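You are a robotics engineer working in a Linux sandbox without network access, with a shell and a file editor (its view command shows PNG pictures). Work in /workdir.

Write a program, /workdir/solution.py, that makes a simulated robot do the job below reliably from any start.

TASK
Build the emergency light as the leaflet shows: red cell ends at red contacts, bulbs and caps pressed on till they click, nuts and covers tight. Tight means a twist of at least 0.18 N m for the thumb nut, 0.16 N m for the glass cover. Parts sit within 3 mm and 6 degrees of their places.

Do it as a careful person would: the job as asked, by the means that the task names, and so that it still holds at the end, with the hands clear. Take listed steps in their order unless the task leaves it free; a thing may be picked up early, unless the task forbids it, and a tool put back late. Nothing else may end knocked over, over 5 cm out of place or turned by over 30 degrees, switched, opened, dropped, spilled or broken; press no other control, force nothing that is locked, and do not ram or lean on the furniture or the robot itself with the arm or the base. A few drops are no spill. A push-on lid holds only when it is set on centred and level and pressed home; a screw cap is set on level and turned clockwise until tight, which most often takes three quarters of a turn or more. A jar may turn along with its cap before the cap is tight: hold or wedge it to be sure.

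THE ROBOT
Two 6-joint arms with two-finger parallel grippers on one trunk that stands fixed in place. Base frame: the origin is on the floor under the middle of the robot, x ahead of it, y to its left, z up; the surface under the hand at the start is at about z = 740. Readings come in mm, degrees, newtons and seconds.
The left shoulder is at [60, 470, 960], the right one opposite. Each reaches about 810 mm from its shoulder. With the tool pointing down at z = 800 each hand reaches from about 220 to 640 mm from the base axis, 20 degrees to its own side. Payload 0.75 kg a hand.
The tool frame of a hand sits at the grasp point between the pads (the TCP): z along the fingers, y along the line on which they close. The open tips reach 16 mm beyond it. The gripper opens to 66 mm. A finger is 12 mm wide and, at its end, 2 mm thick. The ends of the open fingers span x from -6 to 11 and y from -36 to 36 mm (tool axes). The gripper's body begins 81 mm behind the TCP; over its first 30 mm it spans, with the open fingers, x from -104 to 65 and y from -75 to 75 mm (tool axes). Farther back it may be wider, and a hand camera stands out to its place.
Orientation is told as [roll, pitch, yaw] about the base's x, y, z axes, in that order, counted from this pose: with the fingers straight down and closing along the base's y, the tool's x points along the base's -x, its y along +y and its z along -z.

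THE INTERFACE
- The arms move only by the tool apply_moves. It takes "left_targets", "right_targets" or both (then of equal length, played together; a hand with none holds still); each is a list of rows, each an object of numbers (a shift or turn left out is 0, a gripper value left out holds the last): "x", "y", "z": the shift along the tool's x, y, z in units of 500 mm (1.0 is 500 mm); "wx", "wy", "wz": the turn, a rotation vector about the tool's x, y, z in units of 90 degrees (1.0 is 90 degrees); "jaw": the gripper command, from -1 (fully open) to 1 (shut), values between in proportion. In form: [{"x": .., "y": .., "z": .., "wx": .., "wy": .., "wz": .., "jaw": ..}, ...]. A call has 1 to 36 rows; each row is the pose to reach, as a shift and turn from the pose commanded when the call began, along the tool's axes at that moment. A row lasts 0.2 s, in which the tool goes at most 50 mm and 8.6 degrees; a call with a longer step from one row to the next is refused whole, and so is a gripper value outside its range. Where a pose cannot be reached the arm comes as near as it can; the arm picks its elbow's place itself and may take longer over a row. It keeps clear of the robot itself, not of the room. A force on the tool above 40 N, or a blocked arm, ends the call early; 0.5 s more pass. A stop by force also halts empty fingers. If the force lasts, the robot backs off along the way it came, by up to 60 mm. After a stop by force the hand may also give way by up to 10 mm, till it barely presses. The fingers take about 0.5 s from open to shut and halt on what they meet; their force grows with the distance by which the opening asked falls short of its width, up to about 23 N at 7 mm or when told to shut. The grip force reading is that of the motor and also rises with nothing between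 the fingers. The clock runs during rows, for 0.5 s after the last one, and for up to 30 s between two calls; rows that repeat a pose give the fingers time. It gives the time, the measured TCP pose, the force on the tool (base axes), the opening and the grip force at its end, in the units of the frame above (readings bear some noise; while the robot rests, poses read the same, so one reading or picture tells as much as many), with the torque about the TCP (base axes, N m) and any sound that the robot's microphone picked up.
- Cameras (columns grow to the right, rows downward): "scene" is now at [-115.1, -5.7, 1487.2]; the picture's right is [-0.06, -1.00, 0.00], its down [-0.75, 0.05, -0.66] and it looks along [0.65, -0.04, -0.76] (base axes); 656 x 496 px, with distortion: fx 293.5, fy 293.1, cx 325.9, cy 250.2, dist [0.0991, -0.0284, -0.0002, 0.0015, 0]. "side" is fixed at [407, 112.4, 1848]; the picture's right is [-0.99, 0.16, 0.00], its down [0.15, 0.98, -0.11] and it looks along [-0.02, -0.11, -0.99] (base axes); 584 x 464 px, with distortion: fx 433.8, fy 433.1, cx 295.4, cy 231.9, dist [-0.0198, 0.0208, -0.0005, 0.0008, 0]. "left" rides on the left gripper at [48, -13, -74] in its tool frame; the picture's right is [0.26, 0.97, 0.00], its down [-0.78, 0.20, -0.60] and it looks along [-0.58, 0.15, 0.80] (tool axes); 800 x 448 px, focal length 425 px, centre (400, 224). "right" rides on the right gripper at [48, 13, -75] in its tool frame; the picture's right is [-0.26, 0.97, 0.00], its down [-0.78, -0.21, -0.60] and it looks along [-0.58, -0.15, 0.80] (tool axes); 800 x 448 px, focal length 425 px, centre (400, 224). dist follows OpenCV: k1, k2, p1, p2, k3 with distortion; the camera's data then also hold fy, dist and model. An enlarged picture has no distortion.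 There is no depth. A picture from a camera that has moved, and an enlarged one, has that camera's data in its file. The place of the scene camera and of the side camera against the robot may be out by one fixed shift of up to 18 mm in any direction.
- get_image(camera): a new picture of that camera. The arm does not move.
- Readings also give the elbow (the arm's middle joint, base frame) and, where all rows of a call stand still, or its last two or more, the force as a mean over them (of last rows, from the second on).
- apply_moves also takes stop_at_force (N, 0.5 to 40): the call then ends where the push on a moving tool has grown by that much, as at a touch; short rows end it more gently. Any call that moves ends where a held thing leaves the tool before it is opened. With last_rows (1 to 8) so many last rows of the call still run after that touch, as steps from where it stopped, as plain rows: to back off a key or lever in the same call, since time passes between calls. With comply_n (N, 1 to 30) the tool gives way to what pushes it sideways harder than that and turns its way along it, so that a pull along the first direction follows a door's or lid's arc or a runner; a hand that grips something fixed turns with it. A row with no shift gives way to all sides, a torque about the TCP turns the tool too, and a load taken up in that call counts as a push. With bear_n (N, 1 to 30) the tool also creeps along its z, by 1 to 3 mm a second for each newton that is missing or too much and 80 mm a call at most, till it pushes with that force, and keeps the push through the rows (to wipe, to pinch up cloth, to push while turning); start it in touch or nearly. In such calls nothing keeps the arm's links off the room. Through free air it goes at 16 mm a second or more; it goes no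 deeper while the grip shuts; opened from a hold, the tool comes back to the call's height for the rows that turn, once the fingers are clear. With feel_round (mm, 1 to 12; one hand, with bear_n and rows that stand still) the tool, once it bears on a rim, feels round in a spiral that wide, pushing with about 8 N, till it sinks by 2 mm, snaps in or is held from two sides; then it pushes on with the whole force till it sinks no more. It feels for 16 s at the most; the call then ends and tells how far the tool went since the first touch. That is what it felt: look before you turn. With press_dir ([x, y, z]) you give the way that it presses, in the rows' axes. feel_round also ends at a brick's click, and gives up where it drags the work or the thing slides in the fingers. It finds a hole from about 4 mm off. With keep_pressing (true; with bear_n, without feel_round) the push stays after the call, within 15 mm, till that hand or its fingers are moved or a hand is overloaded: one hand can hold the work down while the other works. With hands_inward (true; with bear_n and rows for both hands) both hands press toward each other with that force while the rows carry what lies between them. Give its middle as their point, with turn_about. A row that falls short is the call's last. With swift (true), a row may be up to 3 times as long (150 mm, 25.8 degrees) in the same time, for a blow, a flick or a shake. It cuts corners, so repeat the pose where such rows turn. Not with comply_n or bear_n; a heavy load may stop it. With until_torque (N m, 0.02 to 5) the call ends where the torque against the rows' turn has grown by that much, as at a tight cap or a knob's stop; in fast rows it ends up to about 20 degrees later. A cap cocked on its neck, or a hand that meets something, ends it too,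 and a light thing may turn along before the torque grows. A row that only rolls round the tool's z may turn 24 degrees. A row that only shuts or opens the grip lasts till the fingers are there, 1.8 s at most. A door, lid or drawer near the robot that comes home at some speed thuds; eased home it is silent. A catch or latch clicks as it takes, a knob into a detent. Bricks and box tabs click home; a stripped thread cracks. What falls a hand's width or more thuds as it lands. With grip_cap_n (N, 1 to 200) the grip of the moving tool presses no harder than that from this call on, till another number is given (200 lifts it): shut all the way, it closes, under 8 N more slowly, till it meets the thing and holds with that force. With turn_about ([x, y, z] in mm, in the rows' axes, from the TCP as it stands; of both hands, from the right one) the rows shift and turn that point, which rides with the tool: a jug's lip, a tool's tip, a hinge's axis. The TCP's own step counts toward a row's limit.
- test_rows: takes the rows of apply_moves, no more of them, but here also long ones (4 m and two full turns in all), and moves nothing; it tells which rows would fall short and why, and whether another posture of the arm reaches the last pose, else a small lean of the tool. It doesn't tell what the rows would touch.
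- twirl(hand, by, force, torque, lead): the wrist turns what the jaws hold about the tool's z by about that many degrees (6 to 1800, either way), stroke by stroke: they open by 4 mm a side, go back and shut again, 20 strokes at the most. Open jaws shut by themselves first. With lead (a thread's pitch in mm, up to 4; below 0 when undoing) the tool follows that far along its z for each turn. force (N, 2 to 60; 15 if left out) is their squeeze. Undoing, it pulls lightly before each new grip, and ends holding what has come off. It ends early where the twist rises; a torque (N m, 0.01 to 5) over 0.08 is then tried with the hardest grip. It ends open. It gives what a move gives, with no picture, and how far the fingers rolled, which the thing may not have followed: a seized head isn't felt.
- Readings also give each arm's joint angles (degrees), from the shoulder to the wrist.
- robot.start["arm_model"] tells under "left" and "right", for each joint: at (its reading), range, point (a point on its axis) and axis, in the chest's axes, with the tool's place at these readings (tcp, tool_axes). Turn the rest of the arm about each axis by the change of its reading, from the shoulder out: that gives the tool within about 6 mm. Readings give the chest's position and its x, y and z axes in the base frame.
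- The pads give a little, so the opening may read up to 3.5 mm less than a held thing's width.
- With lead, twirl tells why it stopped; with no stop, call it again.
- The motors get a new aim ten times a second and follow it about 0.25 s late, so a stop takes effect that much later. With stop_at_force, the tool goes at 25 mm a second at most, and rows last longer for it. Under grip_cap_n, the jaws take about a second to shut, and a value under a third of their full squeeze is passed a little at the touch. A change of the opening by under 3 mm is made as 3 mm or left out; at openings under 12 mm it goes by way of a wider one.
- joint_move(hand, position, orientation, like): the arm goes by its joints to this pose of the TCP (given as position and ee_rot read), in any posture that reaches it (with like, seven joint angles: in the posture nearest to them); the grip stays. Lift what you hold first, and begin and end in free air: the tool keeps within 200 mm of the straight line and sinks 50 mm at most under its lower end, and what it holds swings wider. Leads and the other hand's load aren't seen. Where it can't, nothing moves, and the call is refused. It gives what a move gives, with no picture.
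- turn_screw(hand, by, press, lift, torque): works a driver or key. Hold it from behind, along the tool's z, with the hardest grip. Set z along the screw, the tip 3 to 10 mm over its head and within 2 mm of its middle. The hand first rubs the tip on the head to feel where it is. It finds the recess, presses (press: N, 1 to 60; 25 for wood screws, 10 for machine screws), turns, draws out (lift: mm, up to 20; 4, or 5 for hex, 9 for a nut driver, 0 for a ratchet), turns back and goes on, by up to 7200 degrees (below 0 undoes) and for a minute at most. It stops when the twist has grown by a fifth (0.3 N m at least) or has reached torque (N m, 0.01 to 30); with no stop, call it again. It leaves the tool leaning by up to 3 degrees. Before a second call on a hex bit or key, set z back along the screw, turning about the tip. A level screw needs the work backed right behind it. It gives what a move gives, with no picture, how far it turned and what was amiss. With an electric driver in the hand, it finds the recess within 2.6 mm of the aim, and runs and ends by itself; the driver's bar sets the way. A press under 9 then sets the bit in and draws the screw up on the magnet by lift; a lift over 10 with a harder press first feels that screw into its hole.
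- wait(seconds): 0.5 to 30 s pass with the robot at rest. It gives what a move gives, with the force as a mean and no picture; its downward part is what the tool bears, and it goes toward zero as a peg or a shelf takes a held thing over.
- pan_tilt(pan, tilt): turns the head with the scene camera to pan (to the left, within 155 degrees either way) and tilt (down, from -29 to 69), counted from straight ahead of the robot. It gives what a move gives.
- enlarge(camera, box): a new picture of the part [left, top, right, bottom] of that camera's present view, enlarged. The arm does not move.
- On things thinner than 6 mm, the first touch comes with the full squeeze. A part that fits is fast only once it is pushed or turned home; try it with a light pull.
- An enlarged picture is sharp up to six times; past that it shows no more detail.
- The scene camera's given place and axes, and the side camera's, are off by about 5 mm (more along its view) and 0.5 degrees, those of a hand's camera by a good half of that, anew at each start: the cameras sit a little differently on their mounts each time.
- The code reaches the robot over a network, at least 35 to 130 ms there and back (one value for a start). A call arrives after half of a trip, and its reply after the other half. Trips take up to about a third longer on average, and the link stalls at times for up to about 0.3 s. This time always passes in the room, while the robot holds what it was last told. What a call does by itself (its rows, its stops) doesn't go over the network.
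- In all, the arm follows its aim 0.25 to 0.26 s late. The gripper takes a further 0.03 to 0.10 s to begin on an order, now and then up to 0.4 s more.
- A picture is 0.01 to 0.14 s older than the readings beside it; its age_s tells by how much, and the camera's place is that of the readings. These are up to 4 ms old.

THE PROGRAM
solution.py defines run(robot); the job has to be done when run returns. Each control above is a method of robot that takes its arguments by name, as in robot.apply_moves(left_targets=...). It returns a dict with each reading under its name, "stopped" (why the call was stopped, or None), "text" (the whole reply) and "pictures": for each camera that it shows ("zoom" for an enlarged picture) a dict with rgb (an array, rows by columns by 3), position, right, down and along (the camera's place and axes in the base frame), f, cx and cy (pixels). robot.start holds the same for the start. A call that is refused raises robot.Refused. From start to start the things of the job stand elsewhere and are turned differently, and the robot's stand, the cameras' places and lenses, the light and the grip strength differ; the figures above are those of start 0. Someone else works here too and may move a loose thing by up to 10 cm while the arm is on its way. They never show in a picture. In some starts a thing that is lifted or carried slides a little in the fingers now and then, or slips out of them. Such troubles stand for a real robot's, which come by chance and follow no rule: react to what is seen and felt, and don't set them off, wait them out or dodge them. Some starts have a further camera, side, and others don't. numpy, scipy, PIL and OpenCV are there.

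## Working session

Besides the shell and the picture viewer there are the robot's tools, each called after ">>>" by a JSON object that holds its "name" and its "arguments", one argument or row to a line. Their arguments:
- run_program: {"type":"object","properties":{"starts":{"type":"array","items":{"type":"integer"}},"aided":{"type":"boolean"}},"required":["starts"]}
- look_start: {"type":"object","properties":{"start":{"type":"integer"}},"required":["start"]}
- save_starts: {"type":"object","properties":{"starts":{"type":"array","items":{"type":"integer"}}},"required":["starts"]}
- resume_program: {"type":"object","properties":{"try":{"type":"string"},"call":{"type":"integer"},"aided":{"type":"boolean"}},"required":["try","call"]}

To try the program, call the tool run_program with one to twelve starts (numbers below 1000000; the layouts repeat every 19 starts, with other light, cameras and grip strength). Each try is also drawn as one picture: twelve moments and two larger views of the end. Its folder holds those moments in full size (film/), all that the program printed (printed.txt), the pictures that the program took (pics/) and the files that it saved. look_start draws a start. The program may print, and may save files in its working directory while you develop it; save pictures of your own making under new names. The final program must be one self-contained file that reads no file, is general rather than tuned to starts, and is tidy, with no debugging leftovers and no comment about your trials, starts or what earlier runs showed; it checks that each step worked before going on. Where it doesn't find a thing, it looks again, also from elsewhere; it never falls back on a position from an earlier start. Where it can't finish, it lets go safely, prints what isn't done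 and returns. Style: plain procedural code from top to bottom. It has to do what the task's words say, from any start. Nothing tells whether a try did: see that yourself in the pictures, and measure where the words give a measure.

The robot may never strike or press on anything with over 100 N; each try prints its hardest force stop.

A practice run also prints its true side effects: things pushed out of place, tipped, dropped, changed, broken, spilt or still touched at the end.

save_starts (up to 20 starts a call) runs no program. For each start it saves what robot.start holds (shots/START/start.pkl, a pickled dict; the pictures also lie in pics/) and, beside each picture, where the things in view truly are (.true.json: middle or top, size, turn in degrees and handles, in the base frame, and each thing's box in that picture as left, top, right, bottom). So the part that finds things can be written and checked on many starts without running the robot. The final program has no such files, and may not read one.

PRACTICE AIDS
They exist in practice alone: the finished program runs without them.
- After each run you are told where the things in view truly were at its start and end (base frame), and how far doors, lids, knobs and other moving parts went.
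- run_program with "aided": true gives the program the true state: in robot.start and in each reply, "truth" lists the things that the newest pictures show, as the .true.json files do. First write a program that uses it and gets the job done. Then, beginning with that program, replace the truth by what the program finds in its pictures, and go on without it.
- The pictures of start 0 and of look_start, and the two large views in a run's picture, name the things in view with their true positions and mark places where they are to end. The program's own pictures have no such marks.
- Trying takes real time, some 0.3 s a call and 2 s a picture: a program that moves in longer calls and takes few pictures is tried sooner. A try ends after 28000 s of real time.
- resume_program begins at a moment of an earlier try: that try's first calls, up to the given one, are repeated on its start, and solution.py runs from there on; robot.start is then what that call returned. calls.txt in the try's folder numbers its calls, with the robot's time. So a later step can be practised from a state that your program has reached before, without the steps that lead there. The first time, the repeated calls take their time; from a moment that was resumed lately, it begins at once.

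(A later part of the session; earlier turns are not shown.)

```bash
cd /workdir && cat dev/p8*.py
```

```text
# ---------------------------------------------------------------- taking and placing

# Heights of a thing's foot over its seat: where it is clear of all, where it meets its guides, and where it comes to rest.
HEIGHTS = {'cell': (48, 15.6, 0), 'surge module': (48, 4, 0), 'mains terminal': (48, 4, 0), 'charger module': (48, 4, 0),
           'front plate': (35, 16, 0), 'thumb nut': (35, 12, 6), 'green cap': (30, 6, 1), 'red cap': (30, 6, 1),
           'bulb': (40, 7, 1.5), 'reflector': (42, 10, 0), 'glass cover': (50, 10, 5)}
TIGHT = {'thumb nut': 0.18, 'glass cover': 0.16}
# How far a thing may seem to lie beside or above its seat, and how much of its edges has to show there.
LEEWAY = {'cell': (4, 4, 0.8), 'front plate': (15, 5.5, 0.6), 'reflector': (2.5, 2, 0.65)}
# Ways in which a thing may have moved in the fingers: millimetres across the camera's view, and degrees of swing.
SLIPS = [(across, 0) for across in (0, -3.5, 3.5, -7, 7)] + [(across, swing) for swing in (9, -9, 18, -18, 27, -27) for across in (0, -4, 4)]


def locate(view, thing, doubt, rise):
    """Fits a thing that stands so many millimetres beside and above its noted place, at most; gives its pose and the share of edges found."""
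    kind, others = KINDS[thing['kind']], neighbours(thing, world['things'])
    sightline = thing['pose'][:3, 3] + 0.7 * kind['height'] * UP - view['T'][:3, 3]
    reach = doubt * view['f'] / np.linalg.norm(sightline)
    yaws = (0,) if not kind['fold'] else (-7, 0, 7, 180) if thing['kind'] == 'cell' else (-4, 0, 4)
    tries = [shift_search(view, kind['solids'], T @ kind['model'], others, reach, reach / 16) for T in turned(thing['pose'], yaws)]
    guess, fits = max(tries, key=lambda found: found[0])[1], []
    for depth in (0, -0.5, 0.5, -1, 1):
        start = shifted(guess, depth * rise * sightline / np.linalg.norm(sightline))
        T, quality, _ = fit([dict(view, plain=0.6)], kind['solids'], start, others, (8, 8, 0.4 * rise, 0.5, 0.5, 8), (12, 8, 5, 3))
        fits.append((T @ inverse(kind['model']), quality))
    return max(fits, key=lambda found: found[1] - 0.18 * abs(found[0][2, 3] - thing['pose'][2, 3]) / rise)


def held_pose(hand):
    return tool(hand) @ arms[hand]['grip']


def holding(hand):
    """The opening of the fingers tells whether the thing is still between them."""
    return -5 < opening(hand) - arms[hand]['plan']['width'] < 3


def check_hold(hand):
    if not holding(hand):
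        raise Trouble(f"the {hand} hand has no proper hold of the {arms[hand]['held']['kind']}")


def grain(view):
    """The directions of the edges in a view, whichever of their sides is the brighter."""
    smooth = cv2.GaussianBlur(view['tint'], (0, 0), 1.2)
    dx, dy = (cv2.Sobel(smooth, cv2.CV_32F, *order, scale=0.125) for order in ((1, 0), (0, 1)))
    return np.stack([(dx * dx - dy * dy).sum(2), (2 * dx * dy).sum(2)], -1) / ((dx * dx + dy * dy).sum(2, keepdims=True) + 0.001)


def imprint(view, thing):
    """The grain of a held thing alone, without a border of 12 pixels."""
    own, fingers = np.zeros((2,) + view['rgb'].shape[:2], np.uint8)
    cv2.fillConvexPoly(own, cv2.convexHull(project(view, rim_points(thing)).astype(np.int32)), 1)
    for hull in view['blind']:
        cv2.fillConvexPoly(fingers, hull.astype(np.int32), 1)
    return (grain(view) * (cv2.dilate(own, np.ones((7, 7))) > cv2.dilate(fingers, np.ones((9, 9))))[..., None])[12:-12, 12:-12]


def resemblance(view, earlier):
    """How well a view repeats an earlier imprint, and how many pixels from where it was."""
    if earlier is None:
        return 0.0, 0
    match = cv2.matchTemplate(grain(view), earlier, cv2.TM_CCORR) / max(np.sum(earlier ** 2), 50)
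    return match.max(), np.abs(np.array(np.unravel_index(match.argmax(), match.shape)) - 12).max()


def check_grip(hand, view):
    """Fits the held thing to a view of the hand's camera, and notes how it sits in the fingers; it may have slid or swung in them.

    Gives the share of its edges that were found.
    """
    check_hold(hand)
    arm, thing, fits = arms[hand], arms[hand]['held'], []
    thing['pose'], model = held_pose(hand), KINDS[thing['kind']]['model']
    likeness, offset = resemblance(view, arm['imprint'])
    if likeness > 0.7 and offset < 2:
        return likeness
    near = dict(view, T=camera_mount(hand), plain=0.6)
    others = [(solids, inverse(tool(hand)) @ T) for solids, T in neighbours(thing, world['things'])]
    spread, reaches = ((3, 2, 3, 3, 5, 3), (30, 20, 12, 8, 5, 3)) if reach_of(thing) > 100 else ((3, 1.5, 3, 1.5, 2.5, 1.5), (12, 8, 5, 3))
    narrow = likeness > 0.7 or thing['kind'].endswith('cap') and overlap(thing, support())
    for across, swing in SLIPS[:1] if narrow else SLIPS:
        for depth in (0,) if narrow else (0, -4, 4, 8):
            moved = frame(turn(y=swing), PAD + turn(y=-30) @ (across, 0, depth)) @ frame(p=-PAD)
            T, quality, _ = fit([near], body(thing)[0], moved @ arm['grip'] @ model, others, spread, reaches, spacing=3.0)
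            change = gap_between(frame(p=-PAD) @ T @ inverse(arm['grip'] @ model) @ frame(p=PAD), np.eye(4))
            fits.append((quality - 0.02 * np.linalg.norm(change[:3]) - 0.004 * np.linalg.norm(change[3:]), quality, T @ inverse(model)))
        score, quality, grip = max(fits, key=lambda found: found[0])
        if score > 0.78 - 0.003 * len(fits):
            break
    note('in hand', quality, gap_between(grip, arm['grip']), opening(hand), len(fits), likeness, offset)
    if quality > 0.55:
        arm['grip'] = grip
    thing['pose'] = held_pose(hand)
    arm['imprint'] = imprint(view, thing) if quality > 0.65 else None
    return quality


def swing_of(hand):
    """By how many degrees the held thing has turned in the fingers."""
    return np.linalg.norm(turn_of(arms[hand]['grip'][:3, :3] @ arms[hand]['plan']['grip'][:3, :3]))


def check_work(hand, view):
    """Fits the housing, or the plate once it covers the housing, to a hand's view. It may have turned under the hand."""
    base = support()
    prior = levelled(base['pose'], TABLE_Z + base['seat'][2, 3])
    pose, quality = refit([view], base, world['things'], (6, 6, 2, 0.6, 0.6, 3), (16, 10, 6, 3), prior=prior)
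    if quality < 0.6:
        pose, quality = max((pose, quality), find_work(view, tool(hand)[:3, 3], range(-20, 21, 4), 50), key=lambda found: found[1])
    note('work', quality, gap_between(pose, base['pose']))
    if quality < 0.45:
        raise Trouble('the housing is not where it was')
    move_work(pose)


def look_at_work(hand):
    """One picture tells both where the housing is and how the thing sits in the fingers."""
    view = hand_view(hand)
    check_grip(hand, view)
    if swing_of(hand) > (7 if arms[hand]['held']['kind'] in PITCH else 20):
        raise Trouble(f"the {arms[hand]['held']['kind']} has turned in the fingers")
    if arms[hand]['held']['kind'] != 'front plate':
        check_work(hand, view)


def rise(hand, height=LIFT):
    slide(hand, within_reach(hand, shifted(tool(hand), height * UP)))


def feel_ground(hand, T, z):
    """Lowers the open fingers past a pose till they stand on the ground; gives by how much it lies above the height z."""
    slide(hand, shifted(T, -8.5 * UP), stride=5, free=False)
    above = carry(tool(hand), finger_skin(opening(hand)))[:, 2].min() - z
    note('ground', above, np.array(world['reading'][hand + '_wrist_force']))
    relax(hand)
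    if above > 4.5:
        raise Trouble(f'something keeps the {hand} hand from getting down')
    return above


def take(plan, T):
    """Lowers the open fingers round a thing and closes them on it."""
    hand, thing, name = plan['hand'], plan['thing'], plan['thing']['kind']
    above = shifted(T, (KINDS[name]['height'] - GRIP_HEIGHT[name] + 12) * UP)
    slide(hand, above, plan['gap'])
    settle(hand, above, 2.0, 2)
    if name.endswith('cap') and slant(thing['pose']) < 9:
        T = shifted(T, feel_ground(hand, T, thing['pose'][2, 3]) * UP)
    slide(hand, T)
    if tool(hand)[2, 3] < T[2, 3] + 5:
        settle(hand, T, 1.8, 2)
    miss = gap_between(tool(hand), T)
    if np.linalg.norm(miss[:3]) > 5:
        raise Trouble(f'the fingers do not get round the {name}')
    set_jaws(hand, 0)
    note('closed', opening(hand), plan['width'], miss, world['reading'][hand + '_gripper_force'])
    grip = frame(p=(inverse(tool(hand)) @ T)[:3, 3] * (1, 0, 1)) @ inverse(plan['grip'])
    arms[hand].update(held=thing, grip=grip, plan=plan, imprint=None, origin=levelled(tool(hand) @ grip, thing['pose'][2, 3]))
    check_hold(hand)


def hover(hand, T, name, gap):
    """Brings a hand over the pose that it is to take up, and gives its view."""
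    make_way(hand)
    go(hand, hover_over(T, name), gap)
    return hand_view(hand)


def grasp(plan):
    """Looks at a thing from close by and closes the fingers on it. Gives False if it lies so differently that a new plan is due."""
    thing, name, noted = plan['thing'], plan['thing']['kind'], plan['thing']['pose']
    view = hover(plan['hand'], plan['pick'], name, min(plan['gap'] + 20, 66))
    if 'seat' in thing:
        check_work(plan['hand'], view)
    else:
        raised = thing.get('astray') or name in ('cell', 'front plate', 'glass cover')
        pose, quality = locate(view, thing, 18, 10 if raised and not thing.get('examined') else 4)
        note('hover', name, quality, gap_between(pose, noted))
        if quality < (0.68 if name in TOPPLING and not thing.get('examined') else 0.5):
            forget(thing)
            raise Trouble(f'the {name} is not where it was')
        thing['pose'] = levelled(pose)
        if name == 'glass cover' and end_for_end([view], thing):
            return False
        if name in POCKETS and slant(pose) < 9 and marks_on([view], thing) < 0.13:
            look_closer(thing)
            return False
    change = gap_between(thing['pose'], noted)
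    if np.linalg.norm(change[:2]) > 9 or abs(change[5]) > 15:
        return False
    take(plan, thing['pose'] @ inverse(noted) @ plan['pick'])
    return True


def lift_off(hand):
    """Lifts the held thing; one that lies under the edge of the robot's platform is drawn out first."""
    arm = arms[hand]
    outward = np.array([overhang(arm['held']), 0, 0])
    if outward.any():
        rise(hand, 10)
        slide(hand, shifted(tool(hand), outward))
        arm['origin'] = shifted(arm['origin'], outward)
    rise(hand)
    askew = check_grip(hand, hand_view(hand)) < 0.4 or swing_of(hand) > (7 if arm['held']['kind'] in PITCH else 12)
    if askew and 'relay' not in arm['plan']:
        raise Trouble(f"the {arm['held']['kind']} has turned in the fingers")


def release(hand):
    """Opens the fingers a little and lifts them off the thing."""
    arm = arms[hand]
    thing, arm['held'] = arm['held'], None
    thing['pose'] = tool(hand) @ arm['grip']
    relax(hand)
    set_jaws(hand, min(max(arm['plan']['width'], opening(hand)) + 7, 66))
    rise(hand, max(rim_points(thing)[:, 2].max() - carry(tool(hand), PAD)[2], 0) + 30)


def carry_to(hand, pose, **options):
    slide(hand, pose @ inverse(arms[hand]['grip']), **options)


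def set_down(hand, pose):
    """Sets the held thing down on the table, or where it came from."""
    thing = arms[hand]['held']
    go(hand, within_reach(hand, shifted(pose, 35 * UP) @ inverse(arms[hand]['grip'])))
    check_grip(hand, hand_view(hand))
    carry_to(hand, shifted(pose, 7 * UP))
    carry_to(hand, shifted(pose, -1.5 * UP), stride=5, free=False)
    note('down', gap_between(held_pose(hand), pose))
    release(hand)
    thing['pose'] = levelled(thing['pose'], pose[2, 3])


def seated(hand, seat):
    """Whether the held thing is down in its seat.

    A cell that lies deep in the fingers has to drop the last bit. A module, whose height is gauged afterwards, gets more benefit of
    the doubt with each try.
    """
    thing, name = arms[hand]['held'], arms[hand]['held']['kind']
    miss = gap_between(held_pose(hand), seat_pose(seat, HEIGHTS[name][2]))
    tips = carry(inverse(arms[hand]['grip']), FINGER_SKIN)[:, 2].min()
    slack = max(2.5 - tips, 0) if name == 'cell' else 0.3 * min(thing['tries'], 4) if name in POCKETS else 0
    return miss[2] < 2.2 + slack and np.linalg.norm(miss[:2]) < 5


def press_home(hand, clicks):
    """Presses the held cap or bulb down, harder each time, till there is one more click than so many; tells whether it came."""
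    q, start = joints(hand), tool(hand)
    for force in (7, 12, 17, 22)[:4 if arms[hand]['held']['kind'] == 'bulb' else 3]:
        if world['clicks'] == clicks and np.linalg.norm(gap_between(tool(hand), start)[:3]) < 5:
            bear_down(hand, q, arms[hand]['grip'][:3, 3], force)
            note('press', force, gap_between(tool(hand), start)[:3], np.array(world['reading'][hand + '_wrist_force']), world['clicks'] > clicks)
    return world['clicks'] > clicks


def set_in(hand, seat):
    """Lowers the held thing into its seat. If it stops on an edge, it is lifted and aimed anew, a little farther aside each time.

    A thing that cannot slip off a narrow peg also feels its way.
    """
    thing, name, clicks = arms[hand]['held'], arms[hand]['held']['kind'], world['clicks']
    clear, entry, rest = HEIGHTS[name]
    go(hand, seat_pose(seat, clear) @ inverse(arms[hand]['grip']))
    look_at_work(hand)
    settle(hand, seat_pose(seat, clear - 5) @ inverse(arms[hand]['grip']), 4.0, 1)
    carry_to(hand, seat_pose(seat, entry + 5))
    inward = (SHOULDER[hand] - seat_pose(seat)[:3, 3]) @ seat_pose(seat)[:3, :3] * (1, 1, 0)
    for attempt in range(12):
        look_at_work(hand)
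        tries = thing['tries'] = thing.get('tries', -1) + 1
        aside = 0.7 * (tries % 12) ** 0.5 * turn(z=137.5 * (tries - 1))
        aim = shifted(seat, (0.5 * np.eye(3) + aside) @ inward / np.linalg.norm(inward))
        settle(hand, seat_pose(aim, entry + 3) @ inverse(arms[hand]['grip']), 1.7 if attempt == 0 else 1.0, 2)
        before = gap_between(held_pose(hand), seat_pose(seat))
        carry_to(hand, seat_pose(aim, rest - 2.5), stride=5, free=False)
        note('in', attempt, before, gap_between(held_pose(hand), seat_pose(seat)), np.array(world['reading'][hand + '_wrist_force']))
        if attempt % 3 == 2 and reach_of(thing) > 14 and not seated(hand, seat):
            play(hand, [arms[hand]['aim']] * 3, bear_n=6, feel_round=4, press_dir=(-tool(hand)[2, :3]).tolist())
            note('felt', gap_between(held_pose(hand), seat_pose(seat)))
        if world['clicks'] > clicks and name in CLICKING or seated(hand, seat) and (name not in CLICKING or press_home(hand, clicks)):
            return
        relax(hand)
        carry_to(hand, seat_pose(seat, max(entry, gap_between(held_pose(hand), seat_pose(seat))[2]) + 5))
    raise Trouble(f'the {name} does not go into its place')


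def twist(hand):
    """The clockwise torque that the wrist keeps up, from three readings."""
    readings = [world['reading']] + [ask('wait', seconds=0.5) for _ in range(2)]
    return np.mean([reading[hand + '_torque'][2] for reading in readings])


def roll_left(hand):
    return 160 + SIDE[hand] * arms[hand]['aim'][5]


def grip_anew(hand, thing, back):
    """Opens the fingers, rolls them back and closes them again on the axis of a nut or cover."""
    set_jaws(hand, min(arms[hand]['plan']['width'] + 12, 66))
    roll(hand, -back, 23)
    check_work(hand, hand_view(hand))
    pose = seat_pose(thing['seat'], thing['thread'])
    settle(hand, level(*pose[:3, 3], heading(held_pose(hand))) @ inverse(arms[hand]['grip']), 2.0, 2)
    set_jaws(hand, 0)
    check_hold(hand)


def tighten(hand, wanted):
    """Turns on by small steps till the wrist keeps up that torque; gives the most that it was.

    The fingers may slip over a facet of the grip before they find their best hold on the next one.
    """
    twists = [0.0]
    while twists[-1] < wanted and len(twists) < 13 and roll_left(hand) > 0 and opening(hand) > arms[hand]['plan']['width'] - 2.5:
        roll(hand, 5 if twists[-1] < 0.15 else 3, 5)
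        twists.append(twist(hand))
    note('twists', np.array(twists) * 100, opening(hand))
    return max(twists)


def spin(hand, thing):
    """One stroke down the thread, slow near its end. It ends where the twist grows: at the thread's end, or at a jam, which is undone."""
    before, pitch = joints(hand)[5], PITCH[thing['kind']]
    by, step = (roll_left(hand), 18) if thing['thread'] > pitch + 0.5 else (min(roll_left(hand), 210), 6)
    stiff = roll(hand, by, step, pitch * by / 360, until_torque=0.1)['stopped'] or world['reading'][hand + '_torque'][2] > 0.13
    thing['thread'] = max(thing['thread'] - pitch * abs(joints(hand)[5] - before) / 360, 0)
    note('stroke', joints(hand)[5], thing['thread'], gap_between(held_pose(hand), seat_pose(thing['seat']))[:5], world['reading'][hand + '_torque'][2], bool(stiff))
    check_hold(hand)
    if gap_between(held_pose(hand), seat_pose(thing['seat']))[2] > HEIGHTS[thing['kind']][2] + 4.8:
        del thing['seat']
        raise Trouble(f"the {thing['kind']} has missed its thread")
    thing['snug'] = bool(stiff) and thing['thread'] < 1.8
    if stiff:
        relax(hand)
    if stiff and not thing['snug']:
        back = min(320 - roll_left(hand), 180)
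        roll(hand, -back, 18)
        thing['thread'] += pitch * back / 360


def screw_on(hand, thing):
    """Turns the held nut or cover down its thread stroke by stroke, till the wrist's torque shows that it is tight."""
    name = thing['kind']
    relax(hand)
    for stroke in range(int(1.2 * HEIGHTS[name][2] / PITCH[name]) + 10):
        if thing['snug']:
            grip_anew(hand, thing, max(130 - roll_left(hand), 10))
            most = tighten(hand, TIGHT[name] + 0.1)
            thing.update(fast=most > TIGHT[name] + 0.06, snug=most > 0.13)
            if thing['fast']:
                return
        else:
            if stroke:
                grip_anew(hand, thing, 320 - roll_left(hand))
            spin(hand, thing)
    if not thing['snug']:
        del thing['seat']
    raise Trouble(f'the {name} does not get tight')


def unseat(thing, pose, why):
    """Notes that a thing has missed its seat, so that it is taken up again."""
    del thing['seat']
    thing.update(pose=levelled(pose), astray=True, relayed=False)
    raise Trouble(f"the {thing['kind']} {why}")


def gauge(thing):
    """Sets the fingertips on the top of a thing in its seat; gives by how much the top stands too high."""
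    hand, T = plan_touch(thing, 14)
    on_thing = inverse(thing['pose']) @ T
    check_work(hand, hover(hand, T, thing['kind'], 50))
    T = thing['pose'] @ on_thing
    slide(hand, shifted(T, 14 * UP), 14)
    slide(hand, shifted(T, 7 * UP))
    settle(hand, shifted(T, 6 * UP), 1.3, 3)
    slide(hand, shifted(T, -2.5 * UP), stride=4, free=False)
    note('touch', hand, np.degrees(np.arccos(-T[2, 2])), gap_between(tool(hand), T), np.array(world['reading'][hand + '_wrist_force']))
    height = tool(hand)[2, 3] - T[2, 3]
    rise(hand, 30)
    return height


def check_seat(hand, thing, view):
    """Looks whether a thing sits in its place; if it doesn't, gives the pose in which it seems to lie."""
    if thing is not support():
        check_work(hand, view)
    pose, quality = locate(view, thing, 6, 10)
    miss, (beside, above, share) = gap_between(pose, thing['pose']), LEEWAY[thing['kind']]
    note('seen', thing['kind'], quality, miss)
    thing['sure'] = quality > share and np.linalg.norm(miss[:2]) < beside and miss[2] < above and np.linalg.norm(miss[3:]) < 4
    return pose


def shift_work(plan):
    """Slides the housing over the table."""
    hand = plan['hand']
    if grasp(plan):
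        tow(hand, shifted(tool(hand), (plan['goal'] - held_pose(hand))[:3, 3] * (1, 1, 0)))
        note('towed', gap_between(held_pose(hand), plan['goal']))
        release(hand)
        move_work(levelled(support()['pose'], TABLE_Z + support()['seat'][2, 3]))
        check_work(hand, hand_view(hand))
```

```bash
cd /workdir && cat dev/p9*.py; cat dev/harness.py; cat dev/full.py; cat dev/r1.py
```

```text
# ---------------------------------------------------------------- the job

def install(plan):
    """Brings the held thing to its seat, screws it on if it has a thread, and lets go."""
    hand, thing, name = plan['hand'], plan['thing'], plan['thing']['kind']
    seat = inverse(seat_pose(np.eye(4))) @ plan['goal']
    set_in(hand, seat)
    thing.update(seat=seat, thread=HEIGHTS[name][2], snug=False, fast=name not in TIGHT)
    if name in TIGHT:
        screw_on(hand, thing)
    release(hand)
    thing['pose'] = seat_pose(seat)
    if name in LEEWAY:
        check_seat(hand, thing, hand_view(hand))


def secure(thing):
    """Makes a thing fast that has been set in, and makes sure of its seat."""
    name = thing['kind']
    if name in LEEWAY:
        hand, T = plan_touch(thing, 50)
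        pose = check_seat(hand, thing, hover(hand, T, name, 50))
        if not thing['sure']:
            unseat(thing, pose, 'does not sit in its place')
    elif name in POCKETS:
        height = gauge(thing)
        if not -2 < height < 2.2:
            unseat(thing, shifted(thing['pose'], max(height, 0) * UP), 'does not stand in its pocket')
    elif not thing['fast']:
        plan = cheapest(plan_carry(hand, thing, alike(name, thing['pose']), True) for hand in HANDS)
        if plan['cost'] == np.inf:
            raise Trouble(f'no hand reaches the {name}')
        if grasp(dict(plan, pick=shifted(plan['pick'], thing['thread'] * UP))):
            screw_on(plan['hand'], thing)
            release(plan['hand'])
            thing['pose'] = seat_pose(thing['seat'])
    thing['sure'] = thing['fast']


def choose(name):
    """The next move for a kind of thing: a slide of the housing, or a move to a seat or to a spot on the way there."""
    astray = bool(loose(name)[0].get('astray'))
    if slant(loose(name)[0]['pose']) > 9:
        return plan_righting(loose(name)[0])
    plan = plan_shift(name) if world['slides'].count(name) < 2 and not astray else dict(cost=np.inf)
    if plan['cost'] < np.inf:
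        world['slides'].append(name)
        return plan
    goals = [T for seat in free_seats(name) for T in alike(name, seat_pose(seat))]
    plan = cheapest(plan_carry(hand, thing, goals, name in PITCH) for hand in HANDS for thing in loose(name))
    plan['cost'] += 8 * astray
    if plan['cost'] > 7 and not plan.get('thing', {}).get('relayed'):
        return cheapest([plan, plan_relay(name, goals)])
    return plan


def muster(name):
    """Makes sure that all things of a kind are found. One that has fitted the survey badly may be toppled, and gets a closer look."""
    for thing in loose(name):
        if name in TOPPLING and standing(thing) < 0.8 and not thing.get('examined'):
            look_closer(thing)
    while len(things_of(name)) < KINDS[name]['count']:
        search(name)


def advance(name):
    muster(name)
    plan = choose(name)
    if plan['cost'] == np.inf:
        plan = plan_room(name)
    if plan['cost'] == np.inf:
        for thing in loose(name):
            forget(thing)
        raise Trouble(f'the hands find no way to bring a {name} to its place')
    hand = plan['hand']
    note('=====', name, hand, 'shift' if 'shift' in plan else 'relay' if 'relay' in plan else '', plan['cost'], np.degrees(np.arccos(-plan['grip'][2, 2])), plan['thing']['pose'][:2, 3], plan['goal'][:2, 3], joints_for(hand, plan['goal'] @ plan['grip']))
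    if name == 'front plate' and not ('shift' in plan or 'relay' in plan or plan['thing'].get('astray')):
        check_work(hand, hover(hand, plan['goal'] @ plan['grip'], name, 50))
        plan['goal'] = seat_pose(seats(name)[0])
    if 'shift' in plan:
        shift_work(plan)
    elif grasp(plan):
        lift_off(hand)
        if 'relay' in plan:
            set_down(hand, plan['goal'])
            plan['thing'].update(relayed=True, astray=False)
            if slant(plan['goal']) > 9:
                look_closer(plan['thing'])
        else:
            install(plan)


def free_hands():
    """Puts back what a hand still holds and lifts the hands clear."""
    for hand in HANDS:
        arm, thing = arms[hand], arms[hand]['held']
        if thing and 'seat' not in thing and holding(hand):
            rise(hand)
            set_down(hand, arm['origin'])
        elif thing:
            seated_still = 'seat' in thing and (opening(hand) > arm['plan']['width'] - 14 or thing is support())
            release(hand)
            if seated_still:
                move_work(levelled(support()['pose'], TABLE_Z + support()['seat'][2, 3]))
            else:
                forget(thing)
        elif tool(hand)[2, 3] < 880:
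            rise(hand)


def unsure(name):
    return [thing for thing in things_of(name) if 'seat' in thing and not thing.get('sure')]


def complete(name):
    """Fills all seats of one kind; after a setback it frees the hands, looks the table over and tries again."""
    setbacks, trouble = 0, None
    for _ in range(40):
        try:
            if trouble:
                free_hands()
                survey()
                trouble = None
            if unsure(name):
                secure(unsure(name)[0])
            elif free_seats(name):
                advance(name)
            else:
                return
        except Trouble as error:
            setbacks, trouble = setbacks + 1, error
            world['failed'] += [tool(hand) for hand in HANDS]
            note('TROUBLE', trouble)
            if setbacks > 7:
                raise
            print(f'Trying again: {trouble}.')
    raise Trouble(f'the {name} keeps getting away')


def withdraw():
    """Lets go of everything and moves the hands clear."""
    for _ in range(4):
        try:
            free_hands()
            for hand in HANDS:
                park(hand)
            return
        except Trouble as trouble:
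            print(f'Withdrawing: {trouble}.')


def run(robot):
    wake(robot)
    try:
        get_bearings()
        take_stock()
        for name in ORDER:
            if name == 'thumb nut':
                survey()
            complete(name)
        print('The emergency light is built.')
    except Trouble as trouble:
        missing = [name for name in ORDER if free_seats(name) or unsure(name)]
        print(f"Stopped: {trouble}. Not done: {', '.join(missing)}.")
    withdraw()

# ======== development harness
import gzip as _gzip, json as _json, pickle as _pickle, time as _time
np.set_printoptions(precision=2, suppress=True, linewidth=200)
DEV = dict(n=0, tag='', t0=_time.time())
class Spy:
    def __init__(self, robot):
        self.robot, self.start, self.Refused = robot, robot.start, robot.Refused
    def __getattr__(self, name):
        def f(**kw):
            try:
                r = getattr(self.robot, name)(**kw)
            except self.Refused as e:
                open('log.jsonl', 'a').write(_json.dumps(dict(n=DEV['n'], name=name, refused=str(e)))+'\n'); raise
            DEV['n'] += 1
            if 'truth' in r: DEV['truth'] = r['truth']
            kw2 = {k: (dict(n=len(v), last=v[-1]) if k.endswith('_targets') else v) for k, v in kw.items()}
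            open('log.jsonl', 'a').write(_json.dumps(dict(n=DEV['n'], name=name, tag=DEV['tag'], kw=kw2, aim={h: arms[h].get('aim') for h in HANDS},
                r={k: v for k, v in r.items() if k not in ('pictures', 'truth')}), default=lambda o: np.asarray(o).tolist())+'\n')
            if name in ('get_image', 'enlarge'):
                p = r['pictures']['zoom' if name == 'enlarge' else kw['camera']]
                _pickle.dump(dict(p, rgb=cv2.imencode('.jpg', p['rgb'], [cv2.IMWRITE_JPEG_QUALITY, 97, cv2.IMWRITE_JPEG_SAMPLING_FACTOR, cv2.IMWRITE_JPEG_SAMPLING_FACTOR_444])[1], cam=kw['camera'], tag=DEV['tag'], truth=r.get('truth'), things=world.get('things'), arms={h: {k: v for k, v in arms[h].items()} for h in HANDS},
                    r={k: v for k, v in (r if 'left_position' in r else world['reading']).items() if k not in ('pictures', 'text', 'truth', 'arm_model')}), open(f"p{DEV['n']:04d}.pkl", 'wb'))
            return r
        return f
def _fmt(a):
    if isinstance(a, (float, np.floating)): return '%.2f' % a
    if isinstance(a, np.ndarray): return '[' + ' '.join('%.1f' % x for x in a.ravel()) + ']'
    if isinstance(a, (list, tuple)): return '(' + ' '.join(_fmt(x) for x in a) + ')'
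    return str(a)
def note(*a):
    open('notes.txt', 'a').write('%d t%.0f ' % (DEV['n'], world['reading']['time']) + ' '.join(_fmt(x) for x in a) + '\n')
def checkpoint(name):
    with _gzip.open(f'state_{name}.pkl', 'wb', 1) as f: _pickle.dump((DEV['n'], {k: v for k, v in world.items() if k not in ('robot', 'reading')}, arms), f)
    note('CHECKPOINT', name)
def restore(robot, path):
    n, w, a = _pickle.load(_gzip.open(path, 'rb')); DEV['n'] = n
    world.update(w); world.update(robot=Spy(robot), reading=robot.start)
    for h in HANDS: arms[h].update(a[h]); arms[h].setdefault('held', None)
    world.setdefault('clicks', 0); world.setdefault('slides', []); world.setdefault('misses', []); world.setdefault('failed', []); world.setdefault('scene', world.get('cam')); take_reading(robot.start)
def tell(hand, what=''):
    r = world['reading']; note(what, 'F', np.array(r[hand + '_wrist_force']), 'M', np.array(r[hand + '_torque']) * 100, 'gap', r[hand + '_finger_gap'], r['stopped'], '|', ' '.join(l for l in r['text'].split('\n') if not l.startswith(('left_', 'right_', 'left joints', 'right joints', 'time', 'chest', 'head')))[:260])
def truth_of(hand, thing):
    hand_view(hand); T = [t for t in DEV.get('truth') or [] if thing['kind'] in t['name']]; H = [t for t in DEV.get('truth') or [] if 'housing' in t['name']]
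    if T and H:
        t = min(T, key=lambda t: np.linalg.norm(np.array(t['centre']) - thing['pose'][:3, 3])); Hp = level(*H[0]['centre'][:2], 740, H[0]['yaw'])
        note('TRUTH', thing['kind'], carry(inverse(Hp), t['centre']), 'foot', t['foot_top_z'][0] - 740, t['foot_top_z'][1] - 740, 'yaw', t['yaw'] - H[0]['yaw'], 'tilt', t['tilt'])
def restore_at(robot, run, state, call):
    restore(robot, f'/workdir/runs/{run}/state_{state}.pkl'); DEV['n'] = call
    d = next(d for d in map(_json.loads, open(f'/workdir/runs/{run}/log.jsonl')) if d['n'] == call + 1)
    for h in HANDS: arms[h]['aim'] = np.array(d['aim'][h])
def restore_pic(robot, run, call):
    import glob
    p = _pickle.load(open([f for f in sorted(glob.glob(f'/workdir/runs/{run}/p*.pkl')) if int(f[-8:-4]) <= call][-1], 'rb'))
    restore_at(robot, run, p['tag'].split()[0], call); world['things'] = p['things']; DEV['tag'] = p['tag']; checkpoint(p['tag'].split()[0]); return p['tag']
def go_on(name, last=None):
    try:
        survey()
        for k in ORDER[ORDER.index(name):ORDER.index(last or ORDER[-1]) + 1]: complete(k)
    except Trouble as t: print('Stopped', t)
    withdraw(); note('END')
_run, _complete = run, complete
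def complete(name):
    checkpoint(name.split()[0]); DEV['tag']=name; _complete(name)
def run(robot):
    _run(Spy(robot)); note('END', _time.time()-DEV['t0'], _time.process_time())
def topple(name, roll_by, pitch_by, height):
    thing = loose(name)[0]
    plan = cheapest(plan_carry(hand, thing, turned(frame(p=spot), range(0, 360, 15))) for hand in HANDS for spot in free_spots(thing, hand, hand)[:2])
    hand = plan['hand']; grasp(plan); rise(hand)
    T = shifted(plan['goal'], height * UP) @ frame(turn(y=roll_by) @ turn(x=pitch_by)) @ inverse(arms[hand]['grip'])
    go(hand, within_reach(hand, T)); arms[hand]['held'] = None; set_jaws(hand, 66); rise(hand); forget(thing); hand_view(hand)
    note('TRUTH', [(np.array(t['centre']), t['tilt']) for t in DEV['truth'] if name in t['name']])
def run(robot):
    restore(robot, '/workdir/runs/055_start84/state_surge.pkl')
    topple('charger module', 45, 0, 60); survey()
    topple('surge module', 0, 50, 60); 
    topple('mains terminal', 55, 0, 70)
    go_on('surge module', 'charger module')
```

```bash
cd /workdir && for s in 92 93 94 95 96 97 98 99 101 102 103 104; do echo "== $s"; cat runs/061_start$s/printed.txt | cut -c1-160 | head -20; tail -1 runs/061_start$s/notes.txt | cut -c1-100; done
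```

```text
== 92
Trying again: the cell has turned in the fingers.
Trying again: the left hand has no proper hold of the cell.
The emergency light is built.
913 t1506 END 1475.84 126.68
== 93
The emergency light is built.
948 t1472 END 1652.90 188.62
== 94
Trying again: something has slipped out of the left hand.
Trying again: the thumb nut has turned in the fingers.
Trying again: the thumb nut has turned in the fingers.
Trying again: the thumb nut has turned in the fingers.
The emergency light is built.
926 t1474 END 1433.11 124.75
== 95
Trying again: the thumb nut has turned in the fingers.
Trying again: the thumb nut has turned in the fingers.
Trying again: the thumb nut has turned in the fingers.
Trying again: the thumb nut has turned in the fingers.
The emergency light is built.
1014 t1700 END 1645.91 201.70
== 96
Trying again: the mains terminal is not where it was.
Trying again: the thumb nut has turned in the fingers.
The emergency light is built.
803 t1401 END 1596.33 208.03
== 97
Trying again: the fingers do not get round the cell.
Trying again: something has slipped out of the left hand.
The emergency light is built.
817 t1436 END 1566.34 238.17
== 98
Trying again: the housing or the front plate is not in sight.
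Trying again: the thumb nut has turned in the fingers.
The emergency light is built.
844 t1475 END 1527.91 174.66
== 99
Trying again: something has slipped out of the left hand.
Trying again: the reflector is not where it was.
The emergency light is built.
941 t1822 END 1785.43 303.62
== 101
Trying again: the cell is not where it was.
Trying again: something has slipped out of the left hand.
Trying again: the glass cover has turned in the fingers.
The emergency light is built.
985 t1548 END 1797.63 242.87
== 102
The emergency light is built.
799 t1319 END 1267.77 109.21
== 103
The emergency light is built.
724 t1212 END 1188.18 99.40
== 104
The emergency light is built.
820 t1456 END 1613.12 201.99
```

```bash
cd /workdir && grep -n "CHECKPOINT thumb\|CHECKPOINT green" runs/061_start9[458]/notes.txt; awk '/CHECKPOINT thumb/{f=1} /CHECKPOINT green/{f=0} f' runs/061_start95/notes.txt | grep -v ' sight \|work 0.[7-9]\|route\|stroke\|misfits' | cut -c1-170 | head -90
```

```text
runs/061_start94/notes.txt:150:266 t431 CHECKPOINT thumb
runs/061_start94/notes.txt:263:560 t923 CHECKPOINT green
runs/061_start95/notes.txt:174:294 t435 CHECKPOINT thumb
runs/061_start95/notes.txt:295:646 t1068 CHECKPOINT green
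runs/061_start98/notes.txt:168:335 t603 CHECKPOINT thumb
runs/061_start98/notes.txt:249:573 t1024 CHECKPOINT green
294 t435 CHECKPOINT thumb
294 t435 ===== thumb nut left  1.02 0.00 [325.6 338.6] [383.4 63.0] [51.5 43.7 71.3 -0.1 66.3 4.4]
296 t440 hover thumb nut 0.78 [2.4 0.6 0.3 0.0 0.0 -0.0]
301 t446 closed 24.60 25.60 [-0.5 0.2 -0.4 0.1 0.1 0.3] 25.90
303 t448 in hand 0.89 [0.2 -0.5 -0.7 -0.1 0.6 0.0] 24.60 4 0.00 0
311 t456 in 0 [1.1 0.2 14.1 -0.2 -0.0 0.0] [2.1 -0.3 10.7 -0.4 -0.3 -0.0] [-5.9 9.8 13.2]
314 t459 in hand 0.75 [1.2 0.2 -0.1 -0.1 8.5 0.0] 24.40 28 0.49 4
314 t459 TROUBLE the thumb nut has turned in the fingers
320 t468 down [0.2 -0.8 0.1 -0.2 -0.1 -0.2]
327 t476 survey ((glaver [490.0 -218.0] 0.96) (bululb [271.0 -226.0] 0.94) (glaver [622.0 -297.0] 0.93) (bululb [366.0 -192.0] 0.93) (reftor [538.0 -324.0] 0.92) (thunut 
327 t476 ===== thumb nut left  1.01 0.00 [325.5 338.1] [523.2 282.8] [22.0 39.8 78.7 0.1 62.6 5.2]
329 t481 hover thumb nut 0.80 [2.5 0.3 0.1 0.0 0.0 0.0]
333 t486 closed 24.40 25.60 [0.2 -0.1 -1.2 -0.1 0.1 -0.1] 25.80
335 t488 in hand 0.89 [1.3 -0.5 -0.7 0.0 1.0 -0.0] 24.40 4 0.00 0
343 t496 in 0 [2.5 0.7 15.4 -0.1 -0.2 -0.0] [5.4 0.0 10.9 -0.5 -1.2 0.0] [5.7 -1.6 13.1]
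346 t499 in hand 0.75 [0.9 0.4 -0.3 0.0 9.1 -0.0] 24.40 28 0.45 5
346 t499 TROUBLE the thumb nut has turned in the fingers
351 t506 down [-0.7 -0.5 -0.4 0.0 0.1 -0.2]
358 t514 survey ((glaver [490.0 -218.0] 0.96) (bululb [271.0 -226.0] 0.94) (bululb [366.0 -192.0] 0.93) (glaver [622.0 -297.0] 0.92) (reftor [538.0 -324.0] 0.92) (reftor 
367 t540 rounds (20.53 0.67) (20.89 0.68)
367 t540 examined thumb nut [323.9 338.0 762.0] 0.68 [326.7 338.4 741.0] 0.00
367 t540 ===== thumb nut left  1.07 0.00 [326.7 338.4] [384.7 63.1] [51.4 43.8 71.1 -0.1 66.3 79.6]
369 t576 hover thumb nut 0.94 [-0.7 -0.3 0.3 0.0 0.0 -0.0]
374 t582 closed 24.40 25.60 [0.0 -0.3 -1.3 0.2 -0.0 -0.2] 26.20
376 t583 in hand 0.85 [-0.2 -0.5 0.2 -0.1 0.5 0.0] 24.40 4 0.00 0
379 t586 in hand 0.87 [-0.1 -0.1 0.0 -0.1 0.4 0.0] 24.60 4 0.67 1
383 t591 in 0 [-0.1 0.7 13.6 0.4 -0.1 0.4] [2.4 -0.4 11.1 -0.3 -0.6 0.0] [3.9 -4.4 12.8]
386 t594 in hand 0.75 [1.6 0.0 -0.5 -0.6 8.0 0.1] 24.40 28 0.65 5
386 t594 TROUBLE the thumb nut has turned in the fingers
392 t603 down [0.5 1.4 -0.9 0.0 -0.1 -0.0]
399 t610 survey ((glaver [490.0 -218.0] 0.96) (bululb [271.0 -226.0] 0.94) (glaver [622.0 -297.0] 0.93) (bululb [366.0 -192.0] 0.93) (reftor [538.0 -324.0] 0.92) (reftor 
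410 t636 rounds (25.08 0.65) (24.89 0.64)
410 t636 examined thumb nut [325.5 338.7 762.0] 0.65 [328.0 339.3 740.5] 0.00
410 t636 ===== thumb nut left  1.23 0.00 [328.0 339.3] [384.9 63.5] [51.3 43.8 71.2 -0.1 66.2 -85.2]
412 t672 hover thumb nut 0.96 [-0.5 -0.1 0.4 0.0 0.0 -0.0]
418 t679 closed 24.40 25.60 [0.0 0.1 -0.8 0.1 -0.1 0.1] 26.20
420 t681 in hand 0.89 [0.3 -0.4 0.0 0.0 0.8 -0.0] 24.40 4 0.00 0
427 t689 in 0 [-0.3 0.4 15.3 -0.0 -0.0 0.1] [0.1 0.1 10.5 -0.1 -0.1 0.1] [-2.0 1.7 14.2]
431 t694 in 1 [-0.7 0.9 14.9 0.3 0.2 0.3] [-0.1 -0.3 10.6 -0.3 -0.1 -0.2] [1.0 -1.2 12.7]
435 t699 in 2 [-0.0 -0.2 15.5 0.1 0.1 -0.2] [1.9 -1.2 11.7 -0.5 -0.5 -0.1] [2.4 -2.0 13.5]
438 t702 in hand 0.82 [-0.2 0.0 -0.2 0.1 0.4 -0.0] 24.40 1 0.72 2
441 t706 in 3 [0.4 1.1 16.1 -0.1 0.0 0.1] [2.3 0.1 11.8 -0.3 -0.3 0.2] [1.6 -3.8 12.1]
447 t712 in 4 [-2.1 -0.8 15.2 -0.2 -0.1 -0.3] [-1.3 -0.0 6.3 0.1 -0.1 0.0] [-2.3 2.4 8.2]
516 t858 twists [0.0 18.7 20.7 20.3 26.7 29.0] 24.40
519 t862 ===== thumb nut left  2.69 0.00 [270.0 176.9] [523.0 282.4] [22.1 39.8 78.8 -0.1 62.5 -24.2]
521 t865 hover thumb nut 0.93 [1.2 0.3 0.5 0.0 -0.0 -0.0]
524 t869 closed 24.90 25.60 [-0.5 0.4 -2.3 0.1 0.1 0.4] 26.10
526 t870 in hand 0.84 [0.3 -0.5 0.2 0.1 0.6 -0.0] 24.90 4 0.00 0
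534 t878 in 0 [0.2 1.0 13.3 0.1 0.2 -0.1] [3.7 -0.2 11.6 -0.3 -0.7 0.2] [5.0 -2.9 12.0]
537 t882 in hand 0.75 [1.1 0.1 0.3 0.1 8.1 -0.0] 24.90 24 0.62 3
537 t882 TROUBLE the thumb nut has turned in the fingers
543 t890 down [0.5 -0.6 -0.3 -0.1 -0.2 -0.0]
550 t898 survey ((glaver [490.0 -218.0] 0.96) (bululb [271.0 -226.0] 0.94) (bululb [366.0 -192.0] 0.93) (glaver [622.0 -297.0] 0.91) (reftor [538.0 -324.0] 0.92) (reftor 
550 t898 ===== thumb nut left  2.79 0.00 [269.9 175.7] [523.1 281.9] [22.2 39.7 78.7 -0.1 62.6 51.2]
552 t904 hover thumb nut 0.87 [1.2 0.2 0.5 0.0 0.0 -0.0]
557 t910 closed 25.10 25.60 [0.8 0.6 -0.2 0.4 -0.0 0.1] 25.80
559 t912 in hand 0.84 [0.6 -0.4 0.3 0.2 0.6 -0.0] 25.10 4 0.00 0
565 t919 in 0 [-0.4 -0.3 15.2 -0.0 0.4 0.2] [0.9 -1.4 6.2 -0.1 0.2 0.1] [-0.4 -0.9 7.1]
643 t1062 twists [0.0 21.7 21.3 27.7 26.0 24.3 22.0 6.0 26.0 25.3 31.7] 24.40
```

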